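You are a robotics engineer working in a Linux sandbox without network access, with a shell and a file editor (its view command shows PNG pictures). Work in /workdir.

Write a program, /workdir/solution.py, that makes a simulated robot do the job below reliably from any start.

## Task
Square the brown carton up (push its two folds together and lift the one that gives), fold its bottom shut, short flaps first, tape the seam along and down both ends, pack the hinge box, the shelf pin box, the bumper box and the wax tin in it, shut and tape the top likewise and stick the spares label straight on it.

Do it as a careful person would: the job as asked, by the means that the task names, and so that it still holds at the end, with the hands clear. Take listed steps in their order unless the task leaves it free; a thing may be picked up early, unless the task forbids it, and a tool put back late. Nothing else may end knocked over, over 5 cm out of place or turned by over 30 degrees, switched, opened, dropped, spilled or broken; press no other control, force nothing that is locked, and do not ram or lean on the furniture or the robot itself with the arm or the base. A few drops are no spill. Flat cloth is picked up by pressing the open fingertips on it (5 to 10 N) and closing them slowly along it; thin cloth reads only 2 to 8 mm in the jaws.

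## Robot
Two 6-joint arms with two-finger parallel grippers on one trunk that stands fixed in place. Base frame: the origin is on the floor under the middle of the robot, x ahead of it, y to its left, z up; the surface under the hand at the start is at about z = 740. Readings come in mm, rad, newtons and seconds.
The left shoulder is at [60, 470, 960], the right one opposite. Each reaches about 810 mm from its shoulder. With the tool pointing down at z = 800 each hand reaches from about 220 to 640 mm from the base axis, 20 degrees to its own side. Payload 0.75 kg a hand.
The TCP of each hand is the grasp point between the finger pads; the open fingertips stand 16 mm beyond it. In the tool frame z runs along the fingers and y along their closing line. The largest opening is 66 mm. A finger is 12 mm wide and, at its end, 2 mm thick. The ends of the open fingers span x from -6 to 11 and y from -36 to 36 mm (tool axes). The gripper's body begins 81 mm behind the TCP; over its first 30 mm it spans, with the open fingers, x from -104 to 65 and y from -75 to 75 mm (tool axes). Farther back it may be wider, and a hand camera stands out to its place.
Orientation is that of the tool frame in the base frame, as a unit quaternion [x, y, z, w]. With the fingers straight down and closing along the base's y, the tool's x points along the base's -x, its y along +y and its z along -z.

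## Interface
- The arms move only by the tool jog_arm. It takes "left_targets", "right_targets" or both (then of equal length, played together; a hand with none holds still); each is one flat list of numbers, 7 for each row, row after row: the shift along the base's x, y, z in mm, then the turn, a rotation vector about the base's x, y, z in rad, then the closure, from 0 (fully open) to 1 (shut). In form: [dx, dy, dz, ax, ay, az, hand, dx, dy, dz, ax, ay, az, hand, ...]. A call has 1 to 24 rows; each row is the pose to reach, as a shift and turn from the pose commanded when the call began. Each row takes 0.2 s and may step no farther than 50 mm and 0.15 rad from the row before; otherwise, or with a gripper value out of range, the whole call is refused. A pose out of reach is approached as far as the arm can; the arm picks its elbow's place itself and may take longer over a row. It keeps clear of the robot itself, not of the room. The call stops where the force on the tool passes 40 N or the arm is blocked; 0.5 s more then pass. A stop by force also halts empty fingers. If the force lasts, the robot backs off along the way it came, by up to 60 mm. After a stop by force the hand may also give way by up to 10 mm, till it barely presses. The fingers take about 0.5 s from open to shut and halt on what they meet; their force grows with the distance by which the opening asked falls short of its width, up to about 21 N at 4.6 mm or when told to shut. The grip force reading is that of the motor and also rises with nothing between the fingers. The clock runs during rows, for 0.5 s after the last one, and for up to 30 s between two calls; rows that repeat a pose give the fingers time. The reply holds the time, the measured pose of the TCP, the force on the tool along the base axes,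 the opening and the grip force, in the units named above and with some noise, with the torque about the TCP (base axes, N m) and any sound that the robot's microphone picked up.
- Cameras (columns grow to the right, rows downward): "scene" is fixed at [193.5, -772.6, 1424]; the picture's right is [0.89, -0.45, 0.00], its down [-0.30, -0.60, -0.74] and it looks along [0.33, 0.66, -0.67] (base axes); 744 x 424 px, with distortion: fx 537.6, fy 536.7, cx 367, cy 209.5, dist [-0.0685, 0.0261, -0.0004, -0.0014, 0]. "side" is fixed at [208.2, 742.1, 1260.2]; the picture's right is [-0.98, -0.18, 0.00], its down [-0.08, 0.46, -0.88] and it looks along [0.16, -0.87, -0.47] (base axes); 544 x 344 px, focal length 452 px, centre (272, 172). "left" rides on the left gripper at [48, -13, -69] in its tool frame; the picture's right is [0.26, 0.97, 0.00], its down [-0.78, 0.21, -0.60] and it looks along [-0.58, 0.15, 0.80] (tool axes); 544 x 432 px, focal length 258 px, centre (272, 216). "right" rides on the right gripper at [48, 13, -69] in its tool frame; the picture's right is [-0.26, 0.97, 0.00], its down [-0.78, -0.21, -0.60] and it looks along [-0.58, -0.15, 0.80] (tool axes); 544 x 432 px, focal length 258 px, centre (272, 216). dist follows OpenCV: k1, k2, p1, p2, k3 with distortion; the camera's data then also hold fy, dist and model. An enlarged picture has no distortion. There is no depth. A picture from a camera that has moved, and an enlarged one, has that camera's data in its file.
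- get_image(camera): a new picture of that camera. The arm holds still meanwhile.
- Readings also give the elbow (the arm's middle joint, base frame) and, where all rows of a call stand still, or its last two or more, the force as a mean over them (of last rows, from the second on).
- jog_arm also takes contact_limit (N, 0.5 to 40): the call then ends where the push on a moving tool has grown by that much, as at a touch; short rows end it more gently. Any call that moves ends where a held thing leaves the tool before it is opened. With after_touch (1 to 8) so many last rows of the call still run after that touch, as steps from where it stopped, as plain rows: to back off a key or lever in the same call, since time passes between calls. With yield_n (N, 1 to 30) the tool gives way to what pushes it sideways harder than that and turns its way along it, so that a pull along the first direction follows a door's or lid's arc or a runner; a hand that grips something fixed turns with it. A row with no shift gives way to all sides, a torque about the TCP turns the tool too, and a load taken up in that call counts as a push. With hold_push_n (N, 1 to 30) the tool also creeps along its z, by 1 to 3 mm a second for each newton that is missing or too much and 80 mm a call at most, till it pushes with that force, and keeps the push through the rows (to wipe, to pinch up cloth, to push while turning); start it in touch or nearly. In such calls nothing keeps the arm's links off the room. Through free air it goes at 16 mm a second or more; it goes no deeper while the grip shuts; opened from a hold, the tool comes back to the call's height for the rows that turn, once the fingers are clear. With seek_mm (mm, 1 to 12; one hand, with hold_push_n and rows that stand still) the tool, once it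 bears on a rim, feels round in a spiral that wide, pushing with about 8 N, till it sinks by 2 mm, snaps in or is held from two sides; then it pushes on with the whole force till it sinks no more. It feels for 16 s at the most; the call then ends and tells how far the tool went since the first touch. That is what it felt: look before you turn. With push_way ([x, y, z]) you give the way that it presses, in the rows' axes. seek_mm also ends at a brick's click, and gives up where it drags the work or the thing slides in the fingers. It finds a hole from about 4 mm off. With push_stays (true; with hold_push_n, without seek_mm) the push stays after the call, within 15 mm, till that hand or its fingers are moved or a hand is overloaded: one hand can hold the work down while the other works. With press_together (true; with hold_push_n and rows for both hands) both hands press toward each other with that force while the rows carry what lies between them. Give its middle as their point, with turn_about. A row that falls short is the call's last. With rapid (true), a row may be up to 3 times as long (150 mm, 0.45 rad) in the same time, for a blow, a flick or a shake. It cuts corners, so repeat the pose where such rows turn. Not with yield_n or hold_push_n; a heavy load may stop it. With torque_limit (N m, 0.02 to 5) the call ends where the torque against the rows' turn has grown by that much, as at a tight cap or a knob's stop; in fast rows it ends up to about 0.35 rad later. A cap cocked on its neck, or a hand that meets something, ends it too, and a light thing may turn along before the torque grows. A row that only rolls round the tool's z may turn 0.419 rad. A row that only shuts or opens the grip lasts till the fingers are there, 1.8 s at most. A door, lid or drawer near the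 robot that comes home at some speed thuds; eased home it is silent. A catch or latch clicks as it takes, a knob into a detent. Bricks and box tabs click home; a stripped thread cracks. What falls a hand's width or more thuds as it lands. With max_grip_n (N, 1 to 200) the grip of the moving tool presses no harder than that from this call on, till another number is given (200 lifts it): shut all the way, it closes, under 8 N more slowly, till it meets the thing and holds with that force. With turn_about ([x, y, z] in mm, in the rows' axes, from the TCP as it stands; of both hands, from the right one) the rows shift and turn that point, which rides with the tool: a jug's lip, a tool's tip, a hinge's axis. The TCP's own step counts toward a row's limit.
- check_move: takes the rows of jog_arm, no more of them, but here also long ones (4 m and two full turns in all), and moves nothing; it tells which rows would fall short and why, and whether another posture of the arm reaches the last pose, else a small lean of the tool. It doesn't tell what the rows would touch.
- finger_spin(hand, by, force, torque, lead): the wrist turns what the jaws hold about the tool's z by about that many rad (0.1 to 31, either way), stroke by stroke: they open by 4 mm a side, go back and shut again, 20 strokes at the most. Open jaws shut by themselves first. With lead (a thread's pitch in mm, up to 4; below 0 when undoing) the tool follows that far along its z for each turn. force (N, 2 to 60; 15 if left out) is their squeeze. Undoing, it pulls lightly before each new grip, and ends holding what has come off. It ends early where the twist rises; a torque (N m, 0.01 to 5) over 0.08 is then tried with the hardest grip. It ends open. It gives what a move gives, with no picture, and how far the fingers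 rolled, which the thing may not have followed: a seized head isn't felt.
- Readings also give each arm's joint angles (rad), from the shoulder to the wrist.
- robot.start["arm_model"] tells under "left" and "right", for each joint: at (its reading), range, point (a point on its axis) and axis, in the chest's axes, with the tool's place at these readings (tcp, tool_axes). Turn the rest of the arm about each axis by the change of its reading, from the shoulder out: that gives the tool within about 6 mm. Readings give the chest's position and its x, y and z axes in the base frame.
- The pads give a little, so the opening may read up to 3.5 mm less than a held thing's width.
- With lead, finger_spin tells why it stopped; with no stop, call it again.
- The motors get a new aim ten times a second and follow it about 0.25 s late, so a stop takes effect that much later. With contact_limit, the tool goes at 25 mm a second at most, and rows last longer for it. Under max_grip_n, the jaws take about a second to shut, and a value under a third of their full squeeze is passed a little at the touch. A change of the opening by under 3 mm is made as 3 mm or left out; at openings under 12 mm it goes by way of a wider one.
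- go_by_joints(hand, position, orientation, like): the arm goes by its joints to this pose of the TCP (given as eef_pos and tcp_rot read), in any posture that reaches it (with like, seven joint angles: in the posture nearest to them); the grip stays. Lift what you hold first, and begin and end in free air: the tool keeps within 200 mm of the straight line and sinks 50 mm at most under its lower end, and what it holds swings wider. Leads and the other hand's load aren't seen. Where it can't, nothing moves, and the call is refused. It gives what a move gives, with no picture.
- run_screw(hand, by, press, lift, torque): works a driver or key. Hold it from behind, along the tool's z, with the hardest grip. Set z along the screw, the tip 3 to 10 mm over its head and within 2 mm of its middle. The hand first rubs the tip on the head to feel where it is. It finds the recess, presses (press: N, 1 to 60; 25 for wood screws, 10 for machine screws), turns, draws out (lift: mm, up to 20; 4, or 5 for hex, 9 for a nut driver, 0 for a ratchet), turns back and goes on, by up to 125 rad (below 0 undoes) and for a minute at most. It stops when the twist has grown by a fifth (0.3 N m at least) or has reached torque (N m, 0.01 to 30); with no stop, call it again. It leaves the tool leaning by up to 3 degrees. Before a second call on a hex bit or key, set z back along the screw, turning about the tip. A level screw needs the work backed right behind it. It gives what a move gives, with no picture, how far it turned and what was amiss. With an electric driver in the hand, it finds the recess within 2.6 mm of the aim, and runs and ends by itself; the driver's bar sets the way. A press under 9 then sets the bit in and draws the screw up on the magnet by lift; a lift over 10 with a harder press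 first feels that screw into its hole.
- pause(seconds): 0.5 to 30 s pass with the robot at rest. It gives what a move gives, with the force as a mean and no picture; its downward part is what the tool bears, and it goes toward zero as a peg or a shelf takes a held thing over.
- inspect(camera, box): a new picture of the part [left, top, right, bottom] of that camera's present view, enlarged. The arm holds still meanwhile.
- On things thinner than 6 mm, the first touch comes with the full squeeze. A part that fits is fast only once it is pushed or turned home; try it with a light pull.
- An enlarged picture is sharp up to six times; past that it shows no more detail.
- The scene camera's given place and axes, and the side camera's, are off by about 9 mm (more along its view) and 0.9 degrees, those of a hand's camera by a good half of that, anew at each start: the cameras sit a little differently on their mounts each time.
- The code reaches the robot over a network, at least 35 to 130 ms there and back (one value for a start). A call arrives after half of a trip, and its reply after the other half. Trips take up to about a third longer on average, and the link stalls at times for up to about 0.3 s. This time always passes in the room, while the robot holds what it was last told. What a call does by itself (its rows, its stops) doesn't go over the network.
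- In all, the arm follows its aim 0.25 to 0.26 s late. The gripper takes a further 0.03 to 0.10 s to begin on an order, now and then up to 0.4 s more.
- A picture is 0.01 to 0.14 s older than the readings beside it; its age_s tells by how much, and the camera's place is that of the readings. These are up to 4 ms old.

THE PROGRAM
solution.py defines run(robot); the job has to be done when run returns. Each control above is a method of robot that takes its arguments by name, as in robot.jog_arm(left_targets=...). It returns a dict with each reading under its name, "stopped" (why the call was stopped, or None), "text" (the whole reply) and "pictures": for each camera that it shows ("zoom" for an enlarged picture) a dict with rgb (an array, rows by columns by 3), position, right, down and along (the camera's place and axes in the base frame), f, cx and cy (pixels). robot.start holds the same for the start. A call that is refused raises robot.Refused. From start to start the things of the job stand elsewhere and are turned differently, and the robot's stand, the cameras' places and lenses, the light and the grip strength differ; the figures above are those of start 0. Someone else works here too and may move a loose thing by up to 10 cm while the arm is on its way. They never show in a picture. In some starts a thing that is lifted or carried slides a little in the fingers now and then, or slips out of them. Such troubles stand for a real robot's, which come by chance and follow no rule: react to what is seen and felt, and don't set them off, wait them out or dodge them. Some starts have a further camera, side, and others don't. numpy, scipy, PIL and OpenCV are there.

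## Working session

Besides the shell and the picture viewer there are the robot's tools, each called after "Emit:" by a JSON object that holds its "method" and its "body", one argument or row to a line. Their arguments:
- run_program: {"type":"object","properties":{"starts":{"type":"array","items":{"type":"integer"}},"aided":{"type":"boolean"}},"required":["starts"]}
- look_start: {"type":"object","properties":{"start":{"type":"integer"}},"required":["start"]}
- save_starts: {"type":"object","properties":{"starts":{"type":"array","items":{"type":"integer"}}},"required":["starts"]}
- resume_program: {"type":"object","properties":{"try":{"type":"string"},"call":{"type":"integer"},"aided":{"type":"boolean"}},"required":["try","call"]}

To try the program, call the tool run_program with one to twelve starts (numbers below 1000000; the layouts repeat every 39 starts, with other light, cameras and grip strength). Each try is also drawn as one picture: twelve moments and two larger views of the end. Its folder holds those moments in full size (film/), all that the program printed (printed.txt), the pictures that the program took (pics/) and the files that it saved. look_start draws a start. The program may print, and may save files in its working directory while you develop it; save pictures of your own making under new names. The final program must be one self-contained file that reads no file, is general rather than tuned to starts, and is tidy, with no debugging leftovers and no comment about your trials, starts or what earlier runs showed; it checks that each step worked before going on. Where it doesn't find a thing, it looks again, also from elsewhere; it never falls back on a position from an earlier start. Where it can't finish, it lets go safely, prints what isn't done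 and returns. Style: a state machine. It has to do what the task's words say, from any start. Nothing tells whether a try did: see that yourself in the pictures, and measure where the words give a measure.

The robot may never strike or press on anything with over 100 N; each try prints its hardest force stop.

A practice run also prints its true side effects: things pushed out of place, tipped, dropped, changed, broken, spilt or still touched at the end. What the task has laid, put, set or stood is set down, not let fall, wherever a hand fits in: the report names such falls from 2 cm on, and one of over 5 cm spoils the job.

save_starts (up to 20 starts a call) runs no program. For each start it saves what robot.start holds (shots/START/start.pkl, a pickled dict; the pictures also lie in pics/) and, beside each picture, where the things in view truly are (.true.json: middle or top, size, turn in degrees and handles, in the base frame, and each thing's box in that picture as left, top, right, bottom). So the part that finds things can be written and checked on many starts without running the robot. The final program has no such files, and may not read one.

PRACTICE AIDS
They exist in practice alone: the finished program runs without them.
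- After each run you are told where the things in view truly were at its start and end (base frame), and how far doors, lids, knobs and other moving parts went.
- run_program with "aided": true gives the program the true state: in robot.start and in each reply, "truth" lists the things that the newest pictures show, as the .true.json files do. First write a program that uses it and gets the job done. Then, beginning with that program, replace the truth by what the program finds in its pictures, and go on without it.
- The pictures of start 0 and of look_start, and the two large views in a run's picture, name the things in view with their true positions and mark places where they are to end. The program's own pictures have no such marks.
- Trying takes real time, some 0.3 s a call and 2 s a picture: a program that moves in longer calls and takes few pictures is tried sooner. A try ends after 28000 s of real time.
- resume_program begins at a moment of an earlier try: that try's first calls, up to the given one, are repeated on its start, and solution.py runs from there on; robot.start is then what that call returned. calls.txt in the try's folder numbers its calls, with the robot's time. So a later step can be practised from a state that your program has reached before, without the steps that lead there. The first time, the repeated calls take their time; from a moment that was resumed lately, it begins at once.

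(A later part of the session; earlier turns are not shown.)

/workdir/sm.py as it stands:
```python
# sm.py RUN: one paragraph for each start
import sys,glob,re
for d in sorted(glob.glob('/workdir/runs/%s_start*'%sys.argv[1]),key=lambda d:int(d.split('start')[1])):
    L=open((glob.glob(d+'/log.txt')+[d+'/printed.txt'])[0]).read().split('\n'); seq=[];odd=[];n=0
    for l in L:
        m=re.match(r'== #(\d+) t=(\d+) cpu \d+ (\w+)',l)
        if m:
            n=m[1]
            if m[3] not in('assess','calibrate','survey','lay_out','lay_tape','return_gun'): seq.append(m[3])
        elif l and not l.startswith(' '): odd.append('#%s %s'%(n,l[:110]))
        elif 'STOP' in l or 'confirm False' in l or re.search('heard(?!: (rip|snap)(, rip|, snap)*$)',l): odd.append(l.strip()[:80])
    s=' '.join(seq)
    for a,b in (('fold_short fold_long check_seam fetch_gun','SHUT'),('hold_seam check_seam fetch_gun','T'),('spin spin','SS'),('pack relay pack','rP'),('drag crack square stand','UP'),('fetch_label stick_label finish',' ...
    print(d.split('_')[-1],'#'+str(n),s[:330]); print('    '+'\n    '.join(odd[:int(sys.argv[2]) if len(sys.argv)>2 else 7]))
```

```bash
cd /workdir; ls; python3 sm.py 119 9 | cut -c1-220
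```

```text
ana.py
ba.py
bak
cal
cal.pkl
design.py
dev.py
dry.py
e.py
e0.py
e1.py
fit.py
gen.py
idn.py
lay.py
lay2.py
lg.py
lib0.py
lr.sh
mk.sh
mont.py
off.py
pics
plot.py
runs
sfm.py
sh.sh
shots
sm.py
solution.py
src
start0
sub.py
t.py
t1.py
t10.py
t11.py
t2.py
t3.py
t4.py
t5.py
t6.py
t7.py
t8.py
t9.py
tr.sh
v
start61 #662 clear UP SHUT shift SS T roll stand flare rP rP rP rP SHUT SS shift T L
    #662 The carton is packed, taped and labelled; the label is 0 degrees off the seam.
    #662 END failures {}
start62 #69 clear clear recover clear recover clear recover clear recover clear recover clear recover clear
    #66 clear: the hands find no way to do this step
    #69 clear: the hands find no way to do this step
    #69 clear: the hands find no way to do this step
    #69 clear: the hands find no way to do this step
    #69 clear: the hands find no way to do this step
    #69 clear: the hands find no way to do this step
    #69 clear: the hands find no way to do this step
    #69 Not done: squaring the carton up, shutting and taping the bottom, packing the hinge box, packing the wax tin, 
    #69 END failures {'clear': 6}
start63 #891 clear clear UP SHUT T SS T shift roll stand flare rP rP recover pack rP rP SHUT SS shift T T L
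    #476 confirm False wax [350, 57, 0] err [5.3 1.6] 0
    #470 pack: the wax tin has been moved
    #891 The carton is packed, taped and labelled; the label is 0 degrees off the seam.
    #891 END failures {}
start64 #720 clear clear drag crack square square square stand fold_short shift shift SHUT SS T roll stand flare rP pack rP rP SHUT SS shift T L
    #720 The carton is packed, taped and labelled; the label is 0 degrees off the seam.
    #720 END failures {}
start65 #828 clear clear UP SHUT SS shift T roll stand flare rP rP rP rP SHUT recover seek fetch_gun recover seek fetch_gun recover seek fetch_gun recover seek fetch_gun recover seek spin fetch_gun recover seek fetch_gun
    #571 STOP stopped in row 9 (right hand): the held thing left the tool; the comma
    #571 heard: thud
    #545 lay_tape: stopped in row 9 (right hand): the held thing left the tool; the commanded pose is now the measured 
    #579 fetch_gun: the tape gun is not where it was
    #586 fetch_gun: the tape gun is not where it was
    #596 confirm False tape [362, -573, 161] err [  1.7 -33.6] -1
    #593 fetch_gun: the tape gun is not where it was
    #610 confirm False tape [364, -572, 160] err [  3.5 -33. ] -2
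    #607 fetch_gun: the tape gun is not where it was
start66 #768 clear clear clear UP SHUT SS T roll stand flare rP rP rP recover rP relay rP rP SHUT SS shift T L
    #444 confirm False shelf [322, 26, 181] err [1.5 2.2] 1
    #437 pack: the shelf pin box has been moved
    #464 confirm False shelf [323, 26, 181] err [1.4 2.5] 1
    #768 The carton is packed, taped and labelled; the label is 0 degrees off the seam.
    #768 END failures {}
start67 #749 clear clear clear UP SHUT SS T roll stand flare rP rP rP rP SHUT SS shift T L
    #749 The carton is packed, taped and labelled; the label is 1 degrees off the seam.
    #749 END failures {}
start68 #884 clear clear clear drag crack square square square stand SHUT SS shift T T roll stand flare rP rP recover rP rP rP SHUT SS shift T L
    #551 confirm False wax [369, 31, 0] err [3.1 0.1] 0
    #544 pack: the wax tin has been moved
    #884 The carton is packed, taped and labelled; the label is 0 degrees off the seam.
    #884 END failures {}
start70 #775 clear clear clear clear UP SHUT SS T roll stand flare rP rP rP rP recover pack SHUT SS shift T L
    #527 STOP stopped in row 4 (right hand): the force on the tool changed by as muc
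    #516 pack: stopped in row 4 (right hand): the force on the tool changed by as much as was asked; the commanded pose
    #775 The carton is packed, taped and labelled; the label is 1 degrees off the seam.
    #775 END failures {}
start71 #761 clear clear clear UP SHUT SS T roll stand flare rP rP rP rP SHUT SS shift T recover seek fetch_gun T L
    #638 STOP stopped in row 5 (right hand): the held thing left the tool; the comma
    #624 fetch_gun: stopped in row 5 (right hand): the held thing left the tool; the commanded pose is now the measured
    #761 The carton is packed, taped and labelled; the label is 1 degrees off the seam.
    #761 END failures {}
start73 #726 clear clear clear UP SHUT shift SS shift T roll stand flare rP rP rP rP relay pack SHUT SS shift T L
    #726 The carton is packed, taped and labelled; the label is 0 degrees off the seam.
    #726 END failures {}
start96 #754 clear clear clear UP recover stand recover stand SHUT shift SS T roll stand flare rP rP pack relay recover rP rP SHUT SS shift T L
    #125 stand: the right hand is held up
    #139 stand: the right hand is held up
    #465 confirm False shelf [360, 140, 92] err [-3.4  3.1] 1
    #458 relay: the shelf pin box has been moved
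    #754 The carton is packed, taped and labelled; the label is 2 degrees off the seam.
    #754 END failures {}
```

```bash
cd /workdir; cat src/a_core.py src/b_vision.py
```

```text
import copy
import itertools
from collections import Counter, namedtuple
from contextlib import suppress

import cv2
import numpy as np
from scipy.spatial.transform import Rotation

LEFT, RIGHT = "left", "right"
HANDS = (LEFT, RIGHT)
SIDE = {LEFT: 1, RIGHT: -1}
TABLE = 740.0


class Failure(Exception):
    """A step did not work."""


class Stopped(Failure):
    """The robot ended a move by itself: it met something, or lost what it held."""


# ------------------------------------------------------------------ geometry

def vec(*values):
    return np.array(values, float)


EX, EY, EZ = np.eye(3)
ZERO = np.zeros(3)
DOWN = np.diag([-1.0, 1.0, -1.0])


def unit(v):
    return np.asarray(v, float) / np.linalg.norm(v)


def turn(rotvec):
    return cv2.Rodrigues(np.asarray(rotvec, float))[0]


def turn_of(matrix):
    return Rotation.from_matrix(matrix).as_rotvec()


def rx(degrees):
    return turn(EX * np.radians(degrees))


def ry(degrees):
    return turn(EY * np.radians(degrees))


def rz(degrees):
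    return turn(EZ * np.radians(degrees))


def frame(z, y):
    """Axes with this z and a y as near as can be to the given one."""
    z = unit(z)
    y = unit(y - z * np.dot(y, z))
    return np.column_stack([np.cross(y, z), y, z])


def heading(v):
    return np.degrees(np.arctan2(v[1], v[0]))


def wrap(angle, period=2 * np.pi):
    return (angle + period / 2) % period - period / 2


def blend(a, b, k):
    """The pose at the share k of the way from pose a to pose b."""
    return a[0] + k * (b[0] - a[0]), turn(k * turn_of(b[1] @ a[1].T)) @ a[1]


def apart(a, b):
    """Distance and angle between two poses."""
    return np.linalg.norm(a[0] - b[0]), np.arccos(np.clip((np.trace(a[1].T @ b[1]) - 1) / 2, -1, 1))


def dense(way):
    """A way of poses with more poses in between."""
    poses = way[:1]
    for a, b in zip(way, way[1:]):
        distance, angle = apart(a, b)
        poses += [blend(a, b, k) for k in np.linspace(0, 1, 2 + int(max(distance / 35, angle / 0.25)))[1:]]
    return poses


def shifted(pose, shift):
    return pose[0] + shift, pose[1]


def lean(back, degrees):
    """Tool axes that lean from upright toward a level direction, with the camera underneath."""
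    return frame(-EZ - np.tan(np.radians(degrees)) * back, np.cross(back, EZ))


def tip_at(point, R, x=10.0, y=0.0):
    """The pose with these axes that brings a point of the fingertips' plane to a place."""
    return point - R @ vec(x, y, 16), R


def eye(target, distance, azimuth, tilt, roll=0):
    """The pose from which a hand's camera sees a target from this side, past the fingertips."""
    sight = lean(rz(azimuth) @ EX, tilt) @ rz(roll)
    R = sight @ ry(22)
    return target - distance * sight[:, 2] - R @ vec(48, 0, -69), R


def held(pose, hold):
    """Where the hand is if a thing has this pose; hold is the hand's pose in the thing's frame."""
    return pose[0] + pose[1] @ hold[0], pose[1] @ hold[1]


def closure(opening):
    return float(np.clip(1 - opening / 66, 0, 1))


def inverse(pose):
    return -pose[1].T @ pose[0], pose[1].T


# ---------------------------------------------------------------------- arms

class Arm:
    """Kinematics, calibration and servo model of one arm.

    Joint vectors are motor readings. The robot's rows refer to the nominal
    chain; `pose` and `solve` refer to the calibrated one."""

    UPPER, FORE, HAND = np.hypot(60, 300), 300.0, 199.7
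    LIMITS = np.array([[-3.05, -1.81, 0.55, -3.05, -1.83, -3.05], [3.05, 1.22, 3.0, 3.05, 2.19, 3.05]])
    STIFFNESS = vec(65, 400, 400, 70, 120, 50)
    SAG = vec(0, 0.0023, 0.0023, 0.013, 0.009, 0.006)
    STICTION = vec(0.004, 0.009, 0.007, 0.004, 0.002, 0.004)
    TOOL = np.array([[0.0, 0, 1], [0, 1, 0], [-1, 0, 0]])

    def __init__(self, hand):
        self.hand = hand
        self.sense = -SIDE[hand]
        self.shoulder = vec(60, 470 * SIDE[hand], 960)
        self.errors = np.zeros(18)  # joint offsets, base shift and tilt, camera shift and tilt
        self.q = self.command = self.goal = None
        self.slip = np.zeros(6)
        self.grip = 0.0
        self.load = ZERO
        self.carried = np.zeros((0, 3))  # points on what the hand holds
        self.table_tone = None

    @property
    def aim(self):
        return self.pose(self.goal)

    def unload(self):
        self.load, self.carried = ZERO, np.zeros((0, 3))

    def chain(self, q):
        """Nominal TCP, tool axes, and each joint's point and axis."""
        s = self.sense
        points, axes, at, R = [], [], self.shoulder, np.eye(3)
        links = ((s * EZ, q[0], ZERO), (EY, q[1], vec(60, 0, 300)), (EY, q[2] - np.pi / 2, self.FORE * EX),
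                 (s * EX, q[3], ZERO), (EY, q[4], ZERO), (s * EX, q[5], self.HAND * EX))
        for axis, angle, link in links:
            points.append(at)
            axes.append(R @ axis)
            R = R @ turn(axis * angle)
            at = at + R @ link
        return at, R @ self.TOOL, np.array(points), np.array(axes)

    def pose(self, q=None, errors=None):
        e = self.errors if errors is None else errors
        p, R = self.chain((self.q if q is None else q) + e[:6])[:2]
        tilt = turn(e[9:12])
        return self.shoulder + e[6:9] + tilt @ (p - self.shoulder), tilt @ R

    def solutions(self, p, R):
        """The two wrist postures for a pose; none if it is out of reach."""
        tilt = turn(self.errors[9:12])
        R = tilt.T @ R
        w = tilt.T @ (p - self.shoulder - self.errors[6:9]) - R[:, 2] * self.HAND
        cos_elbow = (w @ w - self.UPPER ** 2 - self.FORE ** 2) / (2 * self.UPPER * self.FORE)
        if abs(cos_elbow) > 1:
            return []
        elbow, bend, waist = np.arccos(cos_elbow), np.arctan2(60, 300), np.arctan2(w[1], w[0])
        lift = (np.arctan2(np.hypot(w[0], w[1]), w[2]) - bend
                - np.arctan2(self.FORE * np.sin(elbow), self.UPPER + self.FORE * np.cos(elbow)))
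        M = (turn(EZ * waist) @ turn(EY * (lift + elbow + bend - np.pi / 2))).T @ R @ self.TOOL.T
        s = self.sense
        return [wrap(vec(s * waist, lift, elbow + bend, s * np.arctan2(k * M[1, 0], -k * M[2, 0]),
                         k * np.arccos(np.clip(M[0, 0], -1, 1)), s * np.arctan2(k * M[0, 1], k * M[0, 2]))
                     - self.errors[:6]) for k in (1, -1)]

    def track(self, poses, q):
        """Joint angles along poses, going on from q without a jump; None if out of reach."""
        out = []
        for p, R in poses:
            options = [q + wrap(s - q) for s in self.solutions(p, R)]
            if not options:
                return None
            q = min(options, key=lambda s: np.abs(s - q).sum())
            out.append(q)
        return np.array(out)

    def margin(self, Q):
        """How far a joint track stays from the joint limits and from the straight wrist."""
        if Q is None:
            return -9.0
        Q = np.atleast_2d(Q)
        return min((Q - self.LIMITS[0]).min(), (self.LIMITS[1] - Q).min(), (Q[:, 4] * np.sign(Q[0, 4])).min() - 0.1)

    def between(self, postures):
        """A joint track through postures, in steps that fit into a row each."""
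        track = [postures[0]]
        for a, b in zip(postures, postures[1:]):
            poses = [self.chain(q)[:2] for q in np.linspace(a, b, 7)]
            rows = max(6 * max(d / 42, angle / 0.135) for d, angle in map(apart, poses, poses[1:]))
            track += list(np.linspace(a, b, int(max(rows, np.abs(b - a).max() / 0.2)) + 2)[1:])
        return np.array(track)

    def lead(self, q, force=ZERO):
        """How far the command must run ahead of q against gravity and friction, and to exert a force."""
        p, R, points, axes = self.chain(q)
        elbow, wrist = points[2], points[3]
        masses = ((0.8, (self.shoulder + elbow) / 2, 2), (0.9, (elbow + wrist) / 2, 3), (0.3, wrist, 3),
                  (0.75, p + R @ vec(-15, 0, -110), 6))
        weight = sum(9.81e-3 * m * np.cross(axes, c - points)[:, 2] * (np.arange(6) < n) for m, c, n in masses)
        push = np.cross(axes, p - points) @ (force + self.load) / 1000
        return self.SAG * weight + self.STICTION * self.slip + push / self.STIFFNESS


class Rig:
    """The robot in the calibrated frame."""

    def __init__(self, robot):
        self.robot = robot
        self.arms = {h: Arm(h) for h in HANDS}
        self.reply = None
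        self.read(robot.start)
        for arm in self.arms.values():
            self.rebase(arm)

    def read(self, reply):
        if "left_joint angles" not in reply:
            return reply
        self.reply = reply
        for h, arm in self.arms.items():
            arm.q = np.delete(np.array(reply[h + "_joint angles"], float), 2)
        return reply

    @staticmethod
    def rebase(arm):
        """The hand is free: what it was told follows from where it is."""
        arm.command = arm.q + arm.lead(arm.q)
        arm.goal = arm.q

    def pose(self, hand):
        return self.arms[hand].pose()

    def force(self, hand):
        return np.array(self.reply[hand + "_wrist_force"], float)

    def opening(self, hand):
        return self.reply[hand + "_opening"]

    def play(self, commands, **options):
        """Send joint commands, equally many for each hand."""
        poses = {h: [self.arms[h].chain(q)[:2] for q in [self.arms[h].command, *Q]] for h, Q in commands.items()}
        limit = 2.9 if options.get("rapid") else 0.97
        rows = {h: [] for h in commands}
        for i in range(len(next(iter(commands.values())))):
            gaps = [apart(P[i], P[i + 1]) for P in poses.values()]
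            n = max(1, int(np.ceil(max(max(d / 50, a / 0.15) for d, a in gaps) / limit)))
            for h, P in poses.items():
                rows[h] += [blend(P[i], P[i + 1], k / n) for k in range(1, n + 1)]
        origin = {h: P[0] for h, P in poses.items()}
        for first in range(0, len(next(iter(rows.values()))), 24):
            targets = {}
            for h, P in rows.items():
                p0, R0 = origin[h]
                part = P[first:first + 24]
                targets[h + "_targets"] = [float(x) for p, R in part
                                           for x in (*(p - p0), *turn_of(R @ R0.T), self.arms[h].grip)]
                origin[h] = part[-1]
            stopped = self.read(self.robot.jog_arm(**targets, **options))["stopped"]
            if stopped:
                for h in commands:
                    self.arms[h].command = self.arms[h].goal = self.arms[h].q
                raise Stopped(stopped)
        for h, Q in commands.items():
            self.arms[h].command = Q[-1]

    def follow(self, tracks, forces=None, free=True, rest=1, **options):
        """Run joint tracks. forces: what each hand is to exert, one vector or one for each point of its track."""
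        commands = {}
        for h, Q in tracks.items():
            arm = self.arms[h]
            F = np.broadcast_to((forces or {}).get(h, ZERO), (len(Q), 3))
            last, out = arm.goal if forces and h in forces else arm.q, []
            for q, f in zip(Q, F):
                arm.slip, last = np.clip(arm.slip + (q - last) / 0.002, -1, 1), q
                out.append(q + arm.lead(q, f))
            commands[h] = out + out[-1:] * rest
        self.play(commands, **options)
        for h, Q in tracks.items():
            if free and not forces:
                self.rebase(self.arms[h])
            self.arms[h].goal = Q[-1]

    def move(self, ways, step=35.0, forces=None, **options):
        """Move in straight lines through waypoints (pose lists of equal length), the hands in step.

        forces: for each hand one vector, or one for the start and one for each waypoint."""
        ways = {h: [self.arms[h].aim, *way] for h, way in ways.items()}
        shares = []
        for i in range(len(next(iter(ways.values()))) - 1):
            gaps = [apart(way[i], way[i + 1]) for way in ways.values()]
            n = max(1, int(np.ceil(max(max(d / step, a / min(0.13, step / 150)) for d, a in gaps))))
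            shares += [(i, k / n) for k in range(1, n + 1)]
        tracks, pushes = {}, {}
        for h, way in ways.items():
            arm = self.arms[h]
            tracks[h] = arm.track([blend(way[i], way[i + 1], k) for i, k in shares], arm.q)
            if tracks[h] is None or (tracks[h] < arm.LIMITS[0] - 0.02).any() or (tracks[h] > arm.LIMITS[1] + 0.02).any():
                raise Failure(f"the {h} arm cannot reach {np.round(way[-1][0])}")
            if forces and h in forces:
                F = np.broadcast_to(forces[h], (len(way), 3))
                pushes[h] = np.array([F[i] + k * (F[i + 1] - F[i]) for i, k in shares])
        self.follow(tracks, pushes, **options)
        for h in ways.keys() - pushes.keys():
            if apart(self.pose(h), ways[h][-1])[0] > 35:
                raise Failure(f"the {h} hand is held up")

    def place(self, goals, within=2.0, tries=2, **options):
        """Bring free hands to poses and correct what is left."""
        for _ in range(tries + 1):
            self.move({h: [goal] for h, goal in goals.items()}, **options)
            gaps = {h: apart(self.pose(h), goal) for h, goal in goals.items()}
            goals = {h: goal for h, goal in goals.items() if gaps[h][0] > within or gaps[h][1] > within / 100}
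            if not goals:
                return

    def lift_off(self, shifts, step=15):
        """Stop pressing, so that nothing is dragged along, and then move the hands by shifts from where they are."""
        for h in shifts:
            self.arms[h].goal = self.arms[h].q
        self.move({h: [shifted(self.pose(h), shift) for shift in (ZERO, *way)] for h, way in shifts.items()}, step)

    def sweep(self, routes):
        """Go by the joints through postures, which is for free air only; a straight wrist is passed in one quick row."""
        for _ in range(3):
            for h, arm in ((h, self.arms[h]) for h in routes):
                route = [arm.q, *routes[h]]
                while flips := [i for i in range(1, len(route)) if route[i - 1][4] * route[i][4] < 0]:
                    before, after = route[flips[0] - 1:flips[0] + 1]
                    near = before + (after - before) * before[4] / (before[4] - after[4])
                    near[4] = 0.21 * np.sign(before[4])
                    self.interpolate({h: [*route[1:flips[0]], near]})
                    self.follow({h: [arm.q - 2 * near[4] * np.eye(6)[4]]}, rapid=True)
                    route = [after, *route[flips[0]:]]
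                routes[h] = route[1:]
            self.interpolate(routes)
            routes = {h: route[-1:] for h, route in routes.items() if np.abs(self.arms[h].q - route[-1]).max() > 0.25}
            if not routes:
                return
        raise Failure("an arm did not get to its posture")

    def interpolate(self, routes):
        tracks = {h: self.arms[h].between([self.arms[h].q, *route])[1:] for h, route in routes.items()}
        rows = max(map(len, tracks.values()))
        self.follow({h: Q[np.minimum(np.arange(rows), len(Q) - 1)] for h, Q in tracks.items()})

    def grip(self, closures, **options):
        for h, closure in closures.items():
            self.arms[h].grip = closure
        self.play({h: [self.arms[h].command] * 2 for h in closures}, **options)


# ------------------------------------------------------------------ pictures

def corners(*spans):
    """The corners of the box with these spans along x, y and z."""
    return np.array(list(itertools.product(*spans)), float)


def drum(x, y, radius, heights):
    """Points round an upright cylinder."""
    return np.array([(x + radius * np.cos(a), y + radius * np.sin(a), z)
                     for a in np.linspace(0, 2 * np.pi, 24, endpoint=False) for z in heights])


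def finger(opening, side):
    """Points that enclose one finger, in the tool frame."""
    inner = side * opening / 2
    return np.vstack([corners((-3, 10), (inner, inner + side * 3), (16,)),
                      corners((-36, 25), (inner, inner + side * 38), (-62,))])


SHADES = (  # colour, and the mean and spread of warmth and of distance from green, against the table's
    ("table", (0.03, 0.0), (0.11, 0.04)), ("grey", (0.01, 0.165), (0.09, 0.04)), ("card", (0.35, 0.14), (0.09, 0.045)),
    ("tape", (0.8, 0.07), (0.13, 0.08)), ("tape", (1.22, -0.02), (0.15, 0.07)),
    ("yellow", (1.15, -0.5), (0.3, 0.15)), ("yellow", (0.55, -0.17), (0.13, 0.06)),
    ("blue", (-0.55, 0.17), (0.13, 0.09)), ("red", (0.55, 0.72), (0.2, 0.15)), ("green", (-0.02, -0.4), (0.15, 0.08)))


class View:
    """A picture of a hand camera, placed by the arm's calibration."""

    def __init__(self, arm, picture, opening):
        self.arm, self.q, self.opening = arm, arm.q, opening
        self.rgb, self.f, self.centre = picture["rgb"], picture["f"], vec(picture["cx"], picture["cy"]) - 0.5
        p, R = arm.chain(arm.q)[:2]
        axes = Rotation.from_matrix(np.column_stack([picture[k] for k in ("right", "down", "along")])).as_matrix()
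        self.mount = R.T @ (picture["position"] - p), R.T @ axes
        self.settle()

    def placed(self, errors):
        p, R = self.arm.pose(self.q, errors)
        return p + R @ (self.mount[0] + errors[12:15]), R @ turn(errors[15:18]) @ self.mount[1]

    def settle(self):
        """Take the arm's present calibration over."""
        self.at, self.axes = self.placed(self.arm.errors)
        self.shares, self.known = None, {}
        p, R = self.arm.pose(self.q)
        self.hidden = cv2.dilate(self.paint([p + finger(self.opening, s) @ R.T for s in (1, -1)]), np.ones((15, 15))) > 0

    def project(self, points):
        local = (points - self.at) @ self.axes
        return self.centre + self.f * local[..., :2] / np.maximum(local[..., 2:], 5)

    def rays(self, pixels):
        """Unit directions in the camera's own axes."""
        local = np.insert((pixels - self.centre) / self.f, 2, 1, axis=-1)
        return local / np.linalg.norm(local, axis=-1, keepdims=True)

    def outlines(self, solids):
        """The outlines of convex solids, as far as they are in front of the camera, in sixteenths of a pixel."""
        for points in solids:
            depth = (points - self.at) @ self.axes[:, 2] - 10
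            if depth.max() <= 0:
                continue
            if depth.min() < 0:
                near, far = points[depth <= 0], points[depth > 0, None]
                share = depth[depth > 0, None] / (depth[depth > 0, None] - depth[depth <= 0])
                points = np.vstack([far[:, 0], (far + share[..., None] * (near - far)).reshape(-1, 3)])
            yield cv2.convexHull((self.project(points) * 16).round().astype(np.int32))

    def paint(self, solids):
        """A mask of what these convex solids cover."""
        mask = np.zeros(self.rgb.shape[:2], np.uint8)
        for outline in self.outlines(solids):
            cv2.fillConvexPoly(mask, outline, 1, shift=4)
        return mask

    def tones(self):
        """For each pixel: how warm it is, how far from green, and how bright, all as logarithms."""
        r, g, b = np.moveaxis(np.log(cv2.GaussianBlur(self.rgb.astype(np.float32), (0, 0), 0.8) + 6), 2, 0)
        r = r + np.interp(r, np.log((250, 258)), (0, 0.1)).astype(np.float32)  # red at the top of its range is brighter than it reads
        return np.dstack([0.6 * (r - g) - 0.8 * (b - g), 0.8 * (r - g) + 0.6 * (b - g), (r + g + b) / 3])

    def evidence(self, own, maybe=()):
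        """1 where a pixel has one of the own colours, -1 where it has not, 0 where that tells nothing."""
        if self.shares is None:
            tones = self.tones() - self.arm.table_tone
            cost = np.array([(((tones[..., :2] - mean) / spread) ** 2).sum(2) for _, mean, spread in SHADES], np.float32)
            odds, self.shares = np.exp((cost.min(0) - cost) / 2), {}
            for (colour, *_), share in zip(SHADES, (odds / odds.sum(0)).astype(np.float16)):
                self.shares[colour] = self.shares.get(colour, 0) + share
            grey, bright = self.shares.pop("grey"), np.clip(tones[..., 2] / 0.2 + 0.5, 0, 1)
            self.shares.update(white=grey * bright, dark=grey * (1 - bright))
            self.lit = np.clip((tones[..., 2] + 1.9) / 0.4, 0, 1) * ~self.hidden
        if (own, maybe) not in self.known:
            plus, zero = (sum(self.shares[c].astype(np.float32) for c in group) for group in (own, maybe))
            self.known[own, maybe] = ((2 * plus + zero - 1) * self.lit).astype(np.float32)
        return self.known[own, maybe]

    def total(self, solids, image):
        """The sum of an image over what the solids cover."""
        outlines = list(self.outlines(solids))
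        if not outlines:
            return 0.0
        points = np.vstack(outlines)[:, 0] // 16
        low = np.maximum(points.min(0) - 1, 0)
        part = image[low[1]:max(points[:, 1].max() + 2, 0), low[0]:max(points[:, 0].max() + 2, 0)]
        if not part.size:
            return 0.0
        mask = np.zeros(part.shape, np.uint8)
        for outline in outlines:
            cv2.fillConvexPoly(mask, outline - low * 16, 1, shift=4)
        return cv2.mean(part, mask)[0] * cv2.countNonZero(mask)

    def from_above(self, image, grid):
        """An image of this view resampled at a grid of points; zero where they are not seen."""
        pixels = self.project(grid).astype(np.float32)
        pixels[(grid - self.at) @ self.axes[:, 2] < 50] = -99
        return cv2.remap(image, pixels, None, cv2.INTER_LINEAR)


def level_grid(xs, ys, z):
    return np.dstack([*np.meshgrid(xs, ys, indexing="ij"), np.full((len(xs), len(ys)), z)])


# --------------------------------------------------------------- calibration

def features(view):
    """Pixels and descriptors of features, found in the picture as it is and as seen from above."""
    sift, pitch = cv2.SIFT_create(contrastThreshold=0.012), 0.8
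    grey, clear = cv2.cvtColor(view.rgb, cv2.COLOR_RGB2GRAY), (~view.hidden).astype(np.uint8)
    grid = level_grid(np.arange(200, 820, pitch), np.arange(-600, 400, pitch), TABLE + 10)
    near = np.linalg.norm(grid - view.at, axis=2) < 600
    pixels, descriptors = [], []
    for flat in (False, True):
        image, mask = grey, clear
        if flat:
            image, mask = view.from_above(grey, grid), cv2.erode(view.from_above(clear, grid) * near, np.ones((9, 9)))
        points, found = sift.detectAndCompute(image, mask)
        if points:
            spots = np.array([point.pt for point in points]) - 0.25
            pixels.append(view.project(grid[0, 0] + pitch * spots[:, ::-1] @ np.eye(2, 3)) if flat else spots)
            descriptors.append(np.sqrt(found / found.sum(1, keepdims=True)))
    return (np.vstack(pixels), np.vstack(descriptors)) if pixels else None


def matches(views):
    """Features seen twice: the two views' numbers and the two pixels of each."""
    found, rows = [features(view) for view in views], []
    for i, j in itertools.combinations([k for k, f in enumerate(found) if f and len(f[0]) > 20], 2):
        likeness = found[i][1] @ found[j][1].T
        best = likeness.argmax(1)
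        second, first = (1 - np.partition(likeness, -2, 1)[:, -2:]).T
        keep = (first < 0.64 * second) & (likeness.argmax(0)[best] == np.arange(len(best)))
        a, b = found[i][0][keep], found[j][0][best[keep]]
        if len(a) >= 12:
            flat = [(u - views[k].centre) / views[k].f for k, u in ((i, a), (j, b))]
            fits = cv2.findEssentialMat(*flat, np.eye(3), cv2.RANSAC, 0.999, 1.5 / views[i].f)[1]
            if fits is not None and fits.sum() >= 12:
                rows += [(i, j, *u, *v) for u, v, ok in zip(a, b, fits.ravel()) if ok]
    rows = np.array(rows).reshape(-1, 6)
    return rows[:, :2].astype(int), rows[:, 2:].reshape(-1, 2, 2)


def calibrate(views):
    """Find the errors of both arms from what their cameras saw twice; returns the points seen."""
    pairs, pixels = matches(views)
    if len(pairs) < 600:
        raise Failure("the cameras see too little to calibrate the arms")
    spread = np.repeat([0.012, 0.05, 2.5, 0.009, 6.0, 0.011], 3)
    rays, owners = views[0].rays(pixels), [HANDS.index(view.arm.hand) for view in views]

    def sights(x):
        errors = x.reshape(2, -1) * spread
        at, axes = map(np.array, zip(*[view.placed(errors[k]) for view, k in zip(views, owners)]))
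        return at[pairs], np.einsum("nkij,nkj->nki", axes[pairs], rays)

    def misses(x):
        at, way = sights(x)
        base = at[:, 1] - at[:, 0]
        return (views[0].f * (np.cross(way[:, 0], way[:, 1]) * base).sum(1)
                / np.linalg.norm(np.cross(base[:, None], way), axis=(1, 2)))

    x = np.zeros(36)
    for scale in (30, 20, 20, 10, 10, 5, 5, 3, 2, 2, 1, 1, 1, 0.7, 0.7):
        miss = misses(x)
        slopes = np.array([misses(x + 1e-4 * d) - miss for d in np.eye(36)]) / 1e-4
        weights = 0.5 / (1 + (miss / scale) ** 2) ** 2 / scale ** 2
        x = x - np.linalg.solve(slopes * weights @ slopes.T + np.eye(36), slopes @ (weights * miss) + x)
    good = np.abs(misses(x)) < 1
    if good.mean() < 0.5:
        raise Failure("the calibration of the arms does not fit the pictures")
    for view, k in zip(views, owners):
        view.arm.errors = x.reshape(2, -1)[k] * spread
        view.settle()
    at, way = (a[good] for a in sights(x))
    wide = (way[:, 0] * way[:, 1]).sum(1) < np.cos(0.3)
    across = np.eye(3) - way[wide, :, :, None] * way[wide, :, None, :]
    return np.linalg.solve(across.sum(1), np.einsum("nkij,nkj->ni", across, at[wide])[..., None])[..., 0]


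def table_tone(views):
    """The colour of the table as this camera renders it."""
    patch = [corners((260, 600), (-550, 300), (TABLE,))]
    tones = np.vstack([view.tones()[(view.paint(patch) > 0) & ~view.hidden][::7] for view in views])
    tone = vec(0.03, -0.16, 0)
    for _ in range(5):
        tone = np.median(tones[(np.abs(tones - tone)[:, :2] < (0.2, 0.06)).all(1)], axis=0)
    return tone.astype(np.float32)


# ------------------------------------------------------------ finding things

def placed(solids, x, y, yaw, z=TABLE):
    """Solids given about their foot, put at a place."""
    R = rz(yaw)
    return [vec(x, y, z) + points @ R.T for points in solids]


def climb(score, start, steps, rounds=5):
    """Pattern search for the top of a score; the steps halve in each round."""
    x, steps = np.array(start, float), np.array(steps, float)
    best = score(x)
    for _ in range(rounds):
        for _ in range(12):
            before = x
            for step in np.diag(steps)[steps > 0]:
                for trial in (x + step, x - step):
                    if (value := score(trial)) > best:
                        x, best = trial, value
                        break
            if x is before:
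                break
            if (value := score(2 * x - before)) > best:
                x, best = 2 * x - before, value
        steps = steps / 2
    return x, best


def fit(views, shape, colours, starts, steps, rounds=5, backdrop=None, inertia=0):
    """The values for which shape(*values) covers the colours best, and how well it does, from -1 to 1.

    With a backdrop, only the pixels in front of that solid count.
    inertia: how many pixels it takes to draw a value one unit away from the first start."""
    images = [view.evidence(*colours) * (1 if backdrop is None else view.paint([backdrop])) for view in views]

    def score(values):
        solids = shape(*values)
        return sum(view.total(solids, image) for view, image in zip(views, images)) - (inertia * np.abs(values - expected)).sum()

    expected = vec(*starts[0])
    starts = sorted(np.array(starts, float), key=score, reverse=True)[:3]
    rough = max((climb(score, start, steps, 2) for start in starts), key=lambda result: result[1])[0]
    values, best = climb(score, rough, np.array(steps) / 4, rounds - 2)
    seen = sum(view.total(shape(*values), np.abs(image)) for view, image in zip(views, images))
    return values, best / max(seen, 150)


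def likely_places(views, solids, colours, yaws, region):
    """For each yaw, the place within the region where the top of a thing matches the pictures best."""
    pitch, top = 4.0, max(points[:, 2].max() for points in solids)
    grid = level_grid(np.arange(60, 860, pitch), np.arange(-860, 620, pitch), TABLE + top)
    plan = sum(view.from_above(view.evidence(*colours), grid) for view in views)
    plan /= 0.5 + sum(view.from_above(np.abs(view.evidence(*colours)), grid) for view in views)
    allowed = region(grid[..., :2])
    reach = int(max(np.hypot(*points[:, :2].T).max() for points in solids) / pitch) + 1
    places = []
    for yaw in yaws:
        kernel = np.zeros((2 * reach + 1,) * 2, np.float32)
        for points in solids:
            outline = ((points @ rz(yaw).T)[:, 1::-1] / pitch + reach).round().astype(np.int32)
            cv2.fillConvexPoly(kernel, cv2.convexHull(outline), 1)
        match = np.where(allowed, cv2.filter2D(plan, -1, kernel, borderType=cv2.BORDER_CONSTANT), -np.inf)
        places.append((*grid.reshape(-1, 3)[match.argmax(), :2], yaw))
    return places
```

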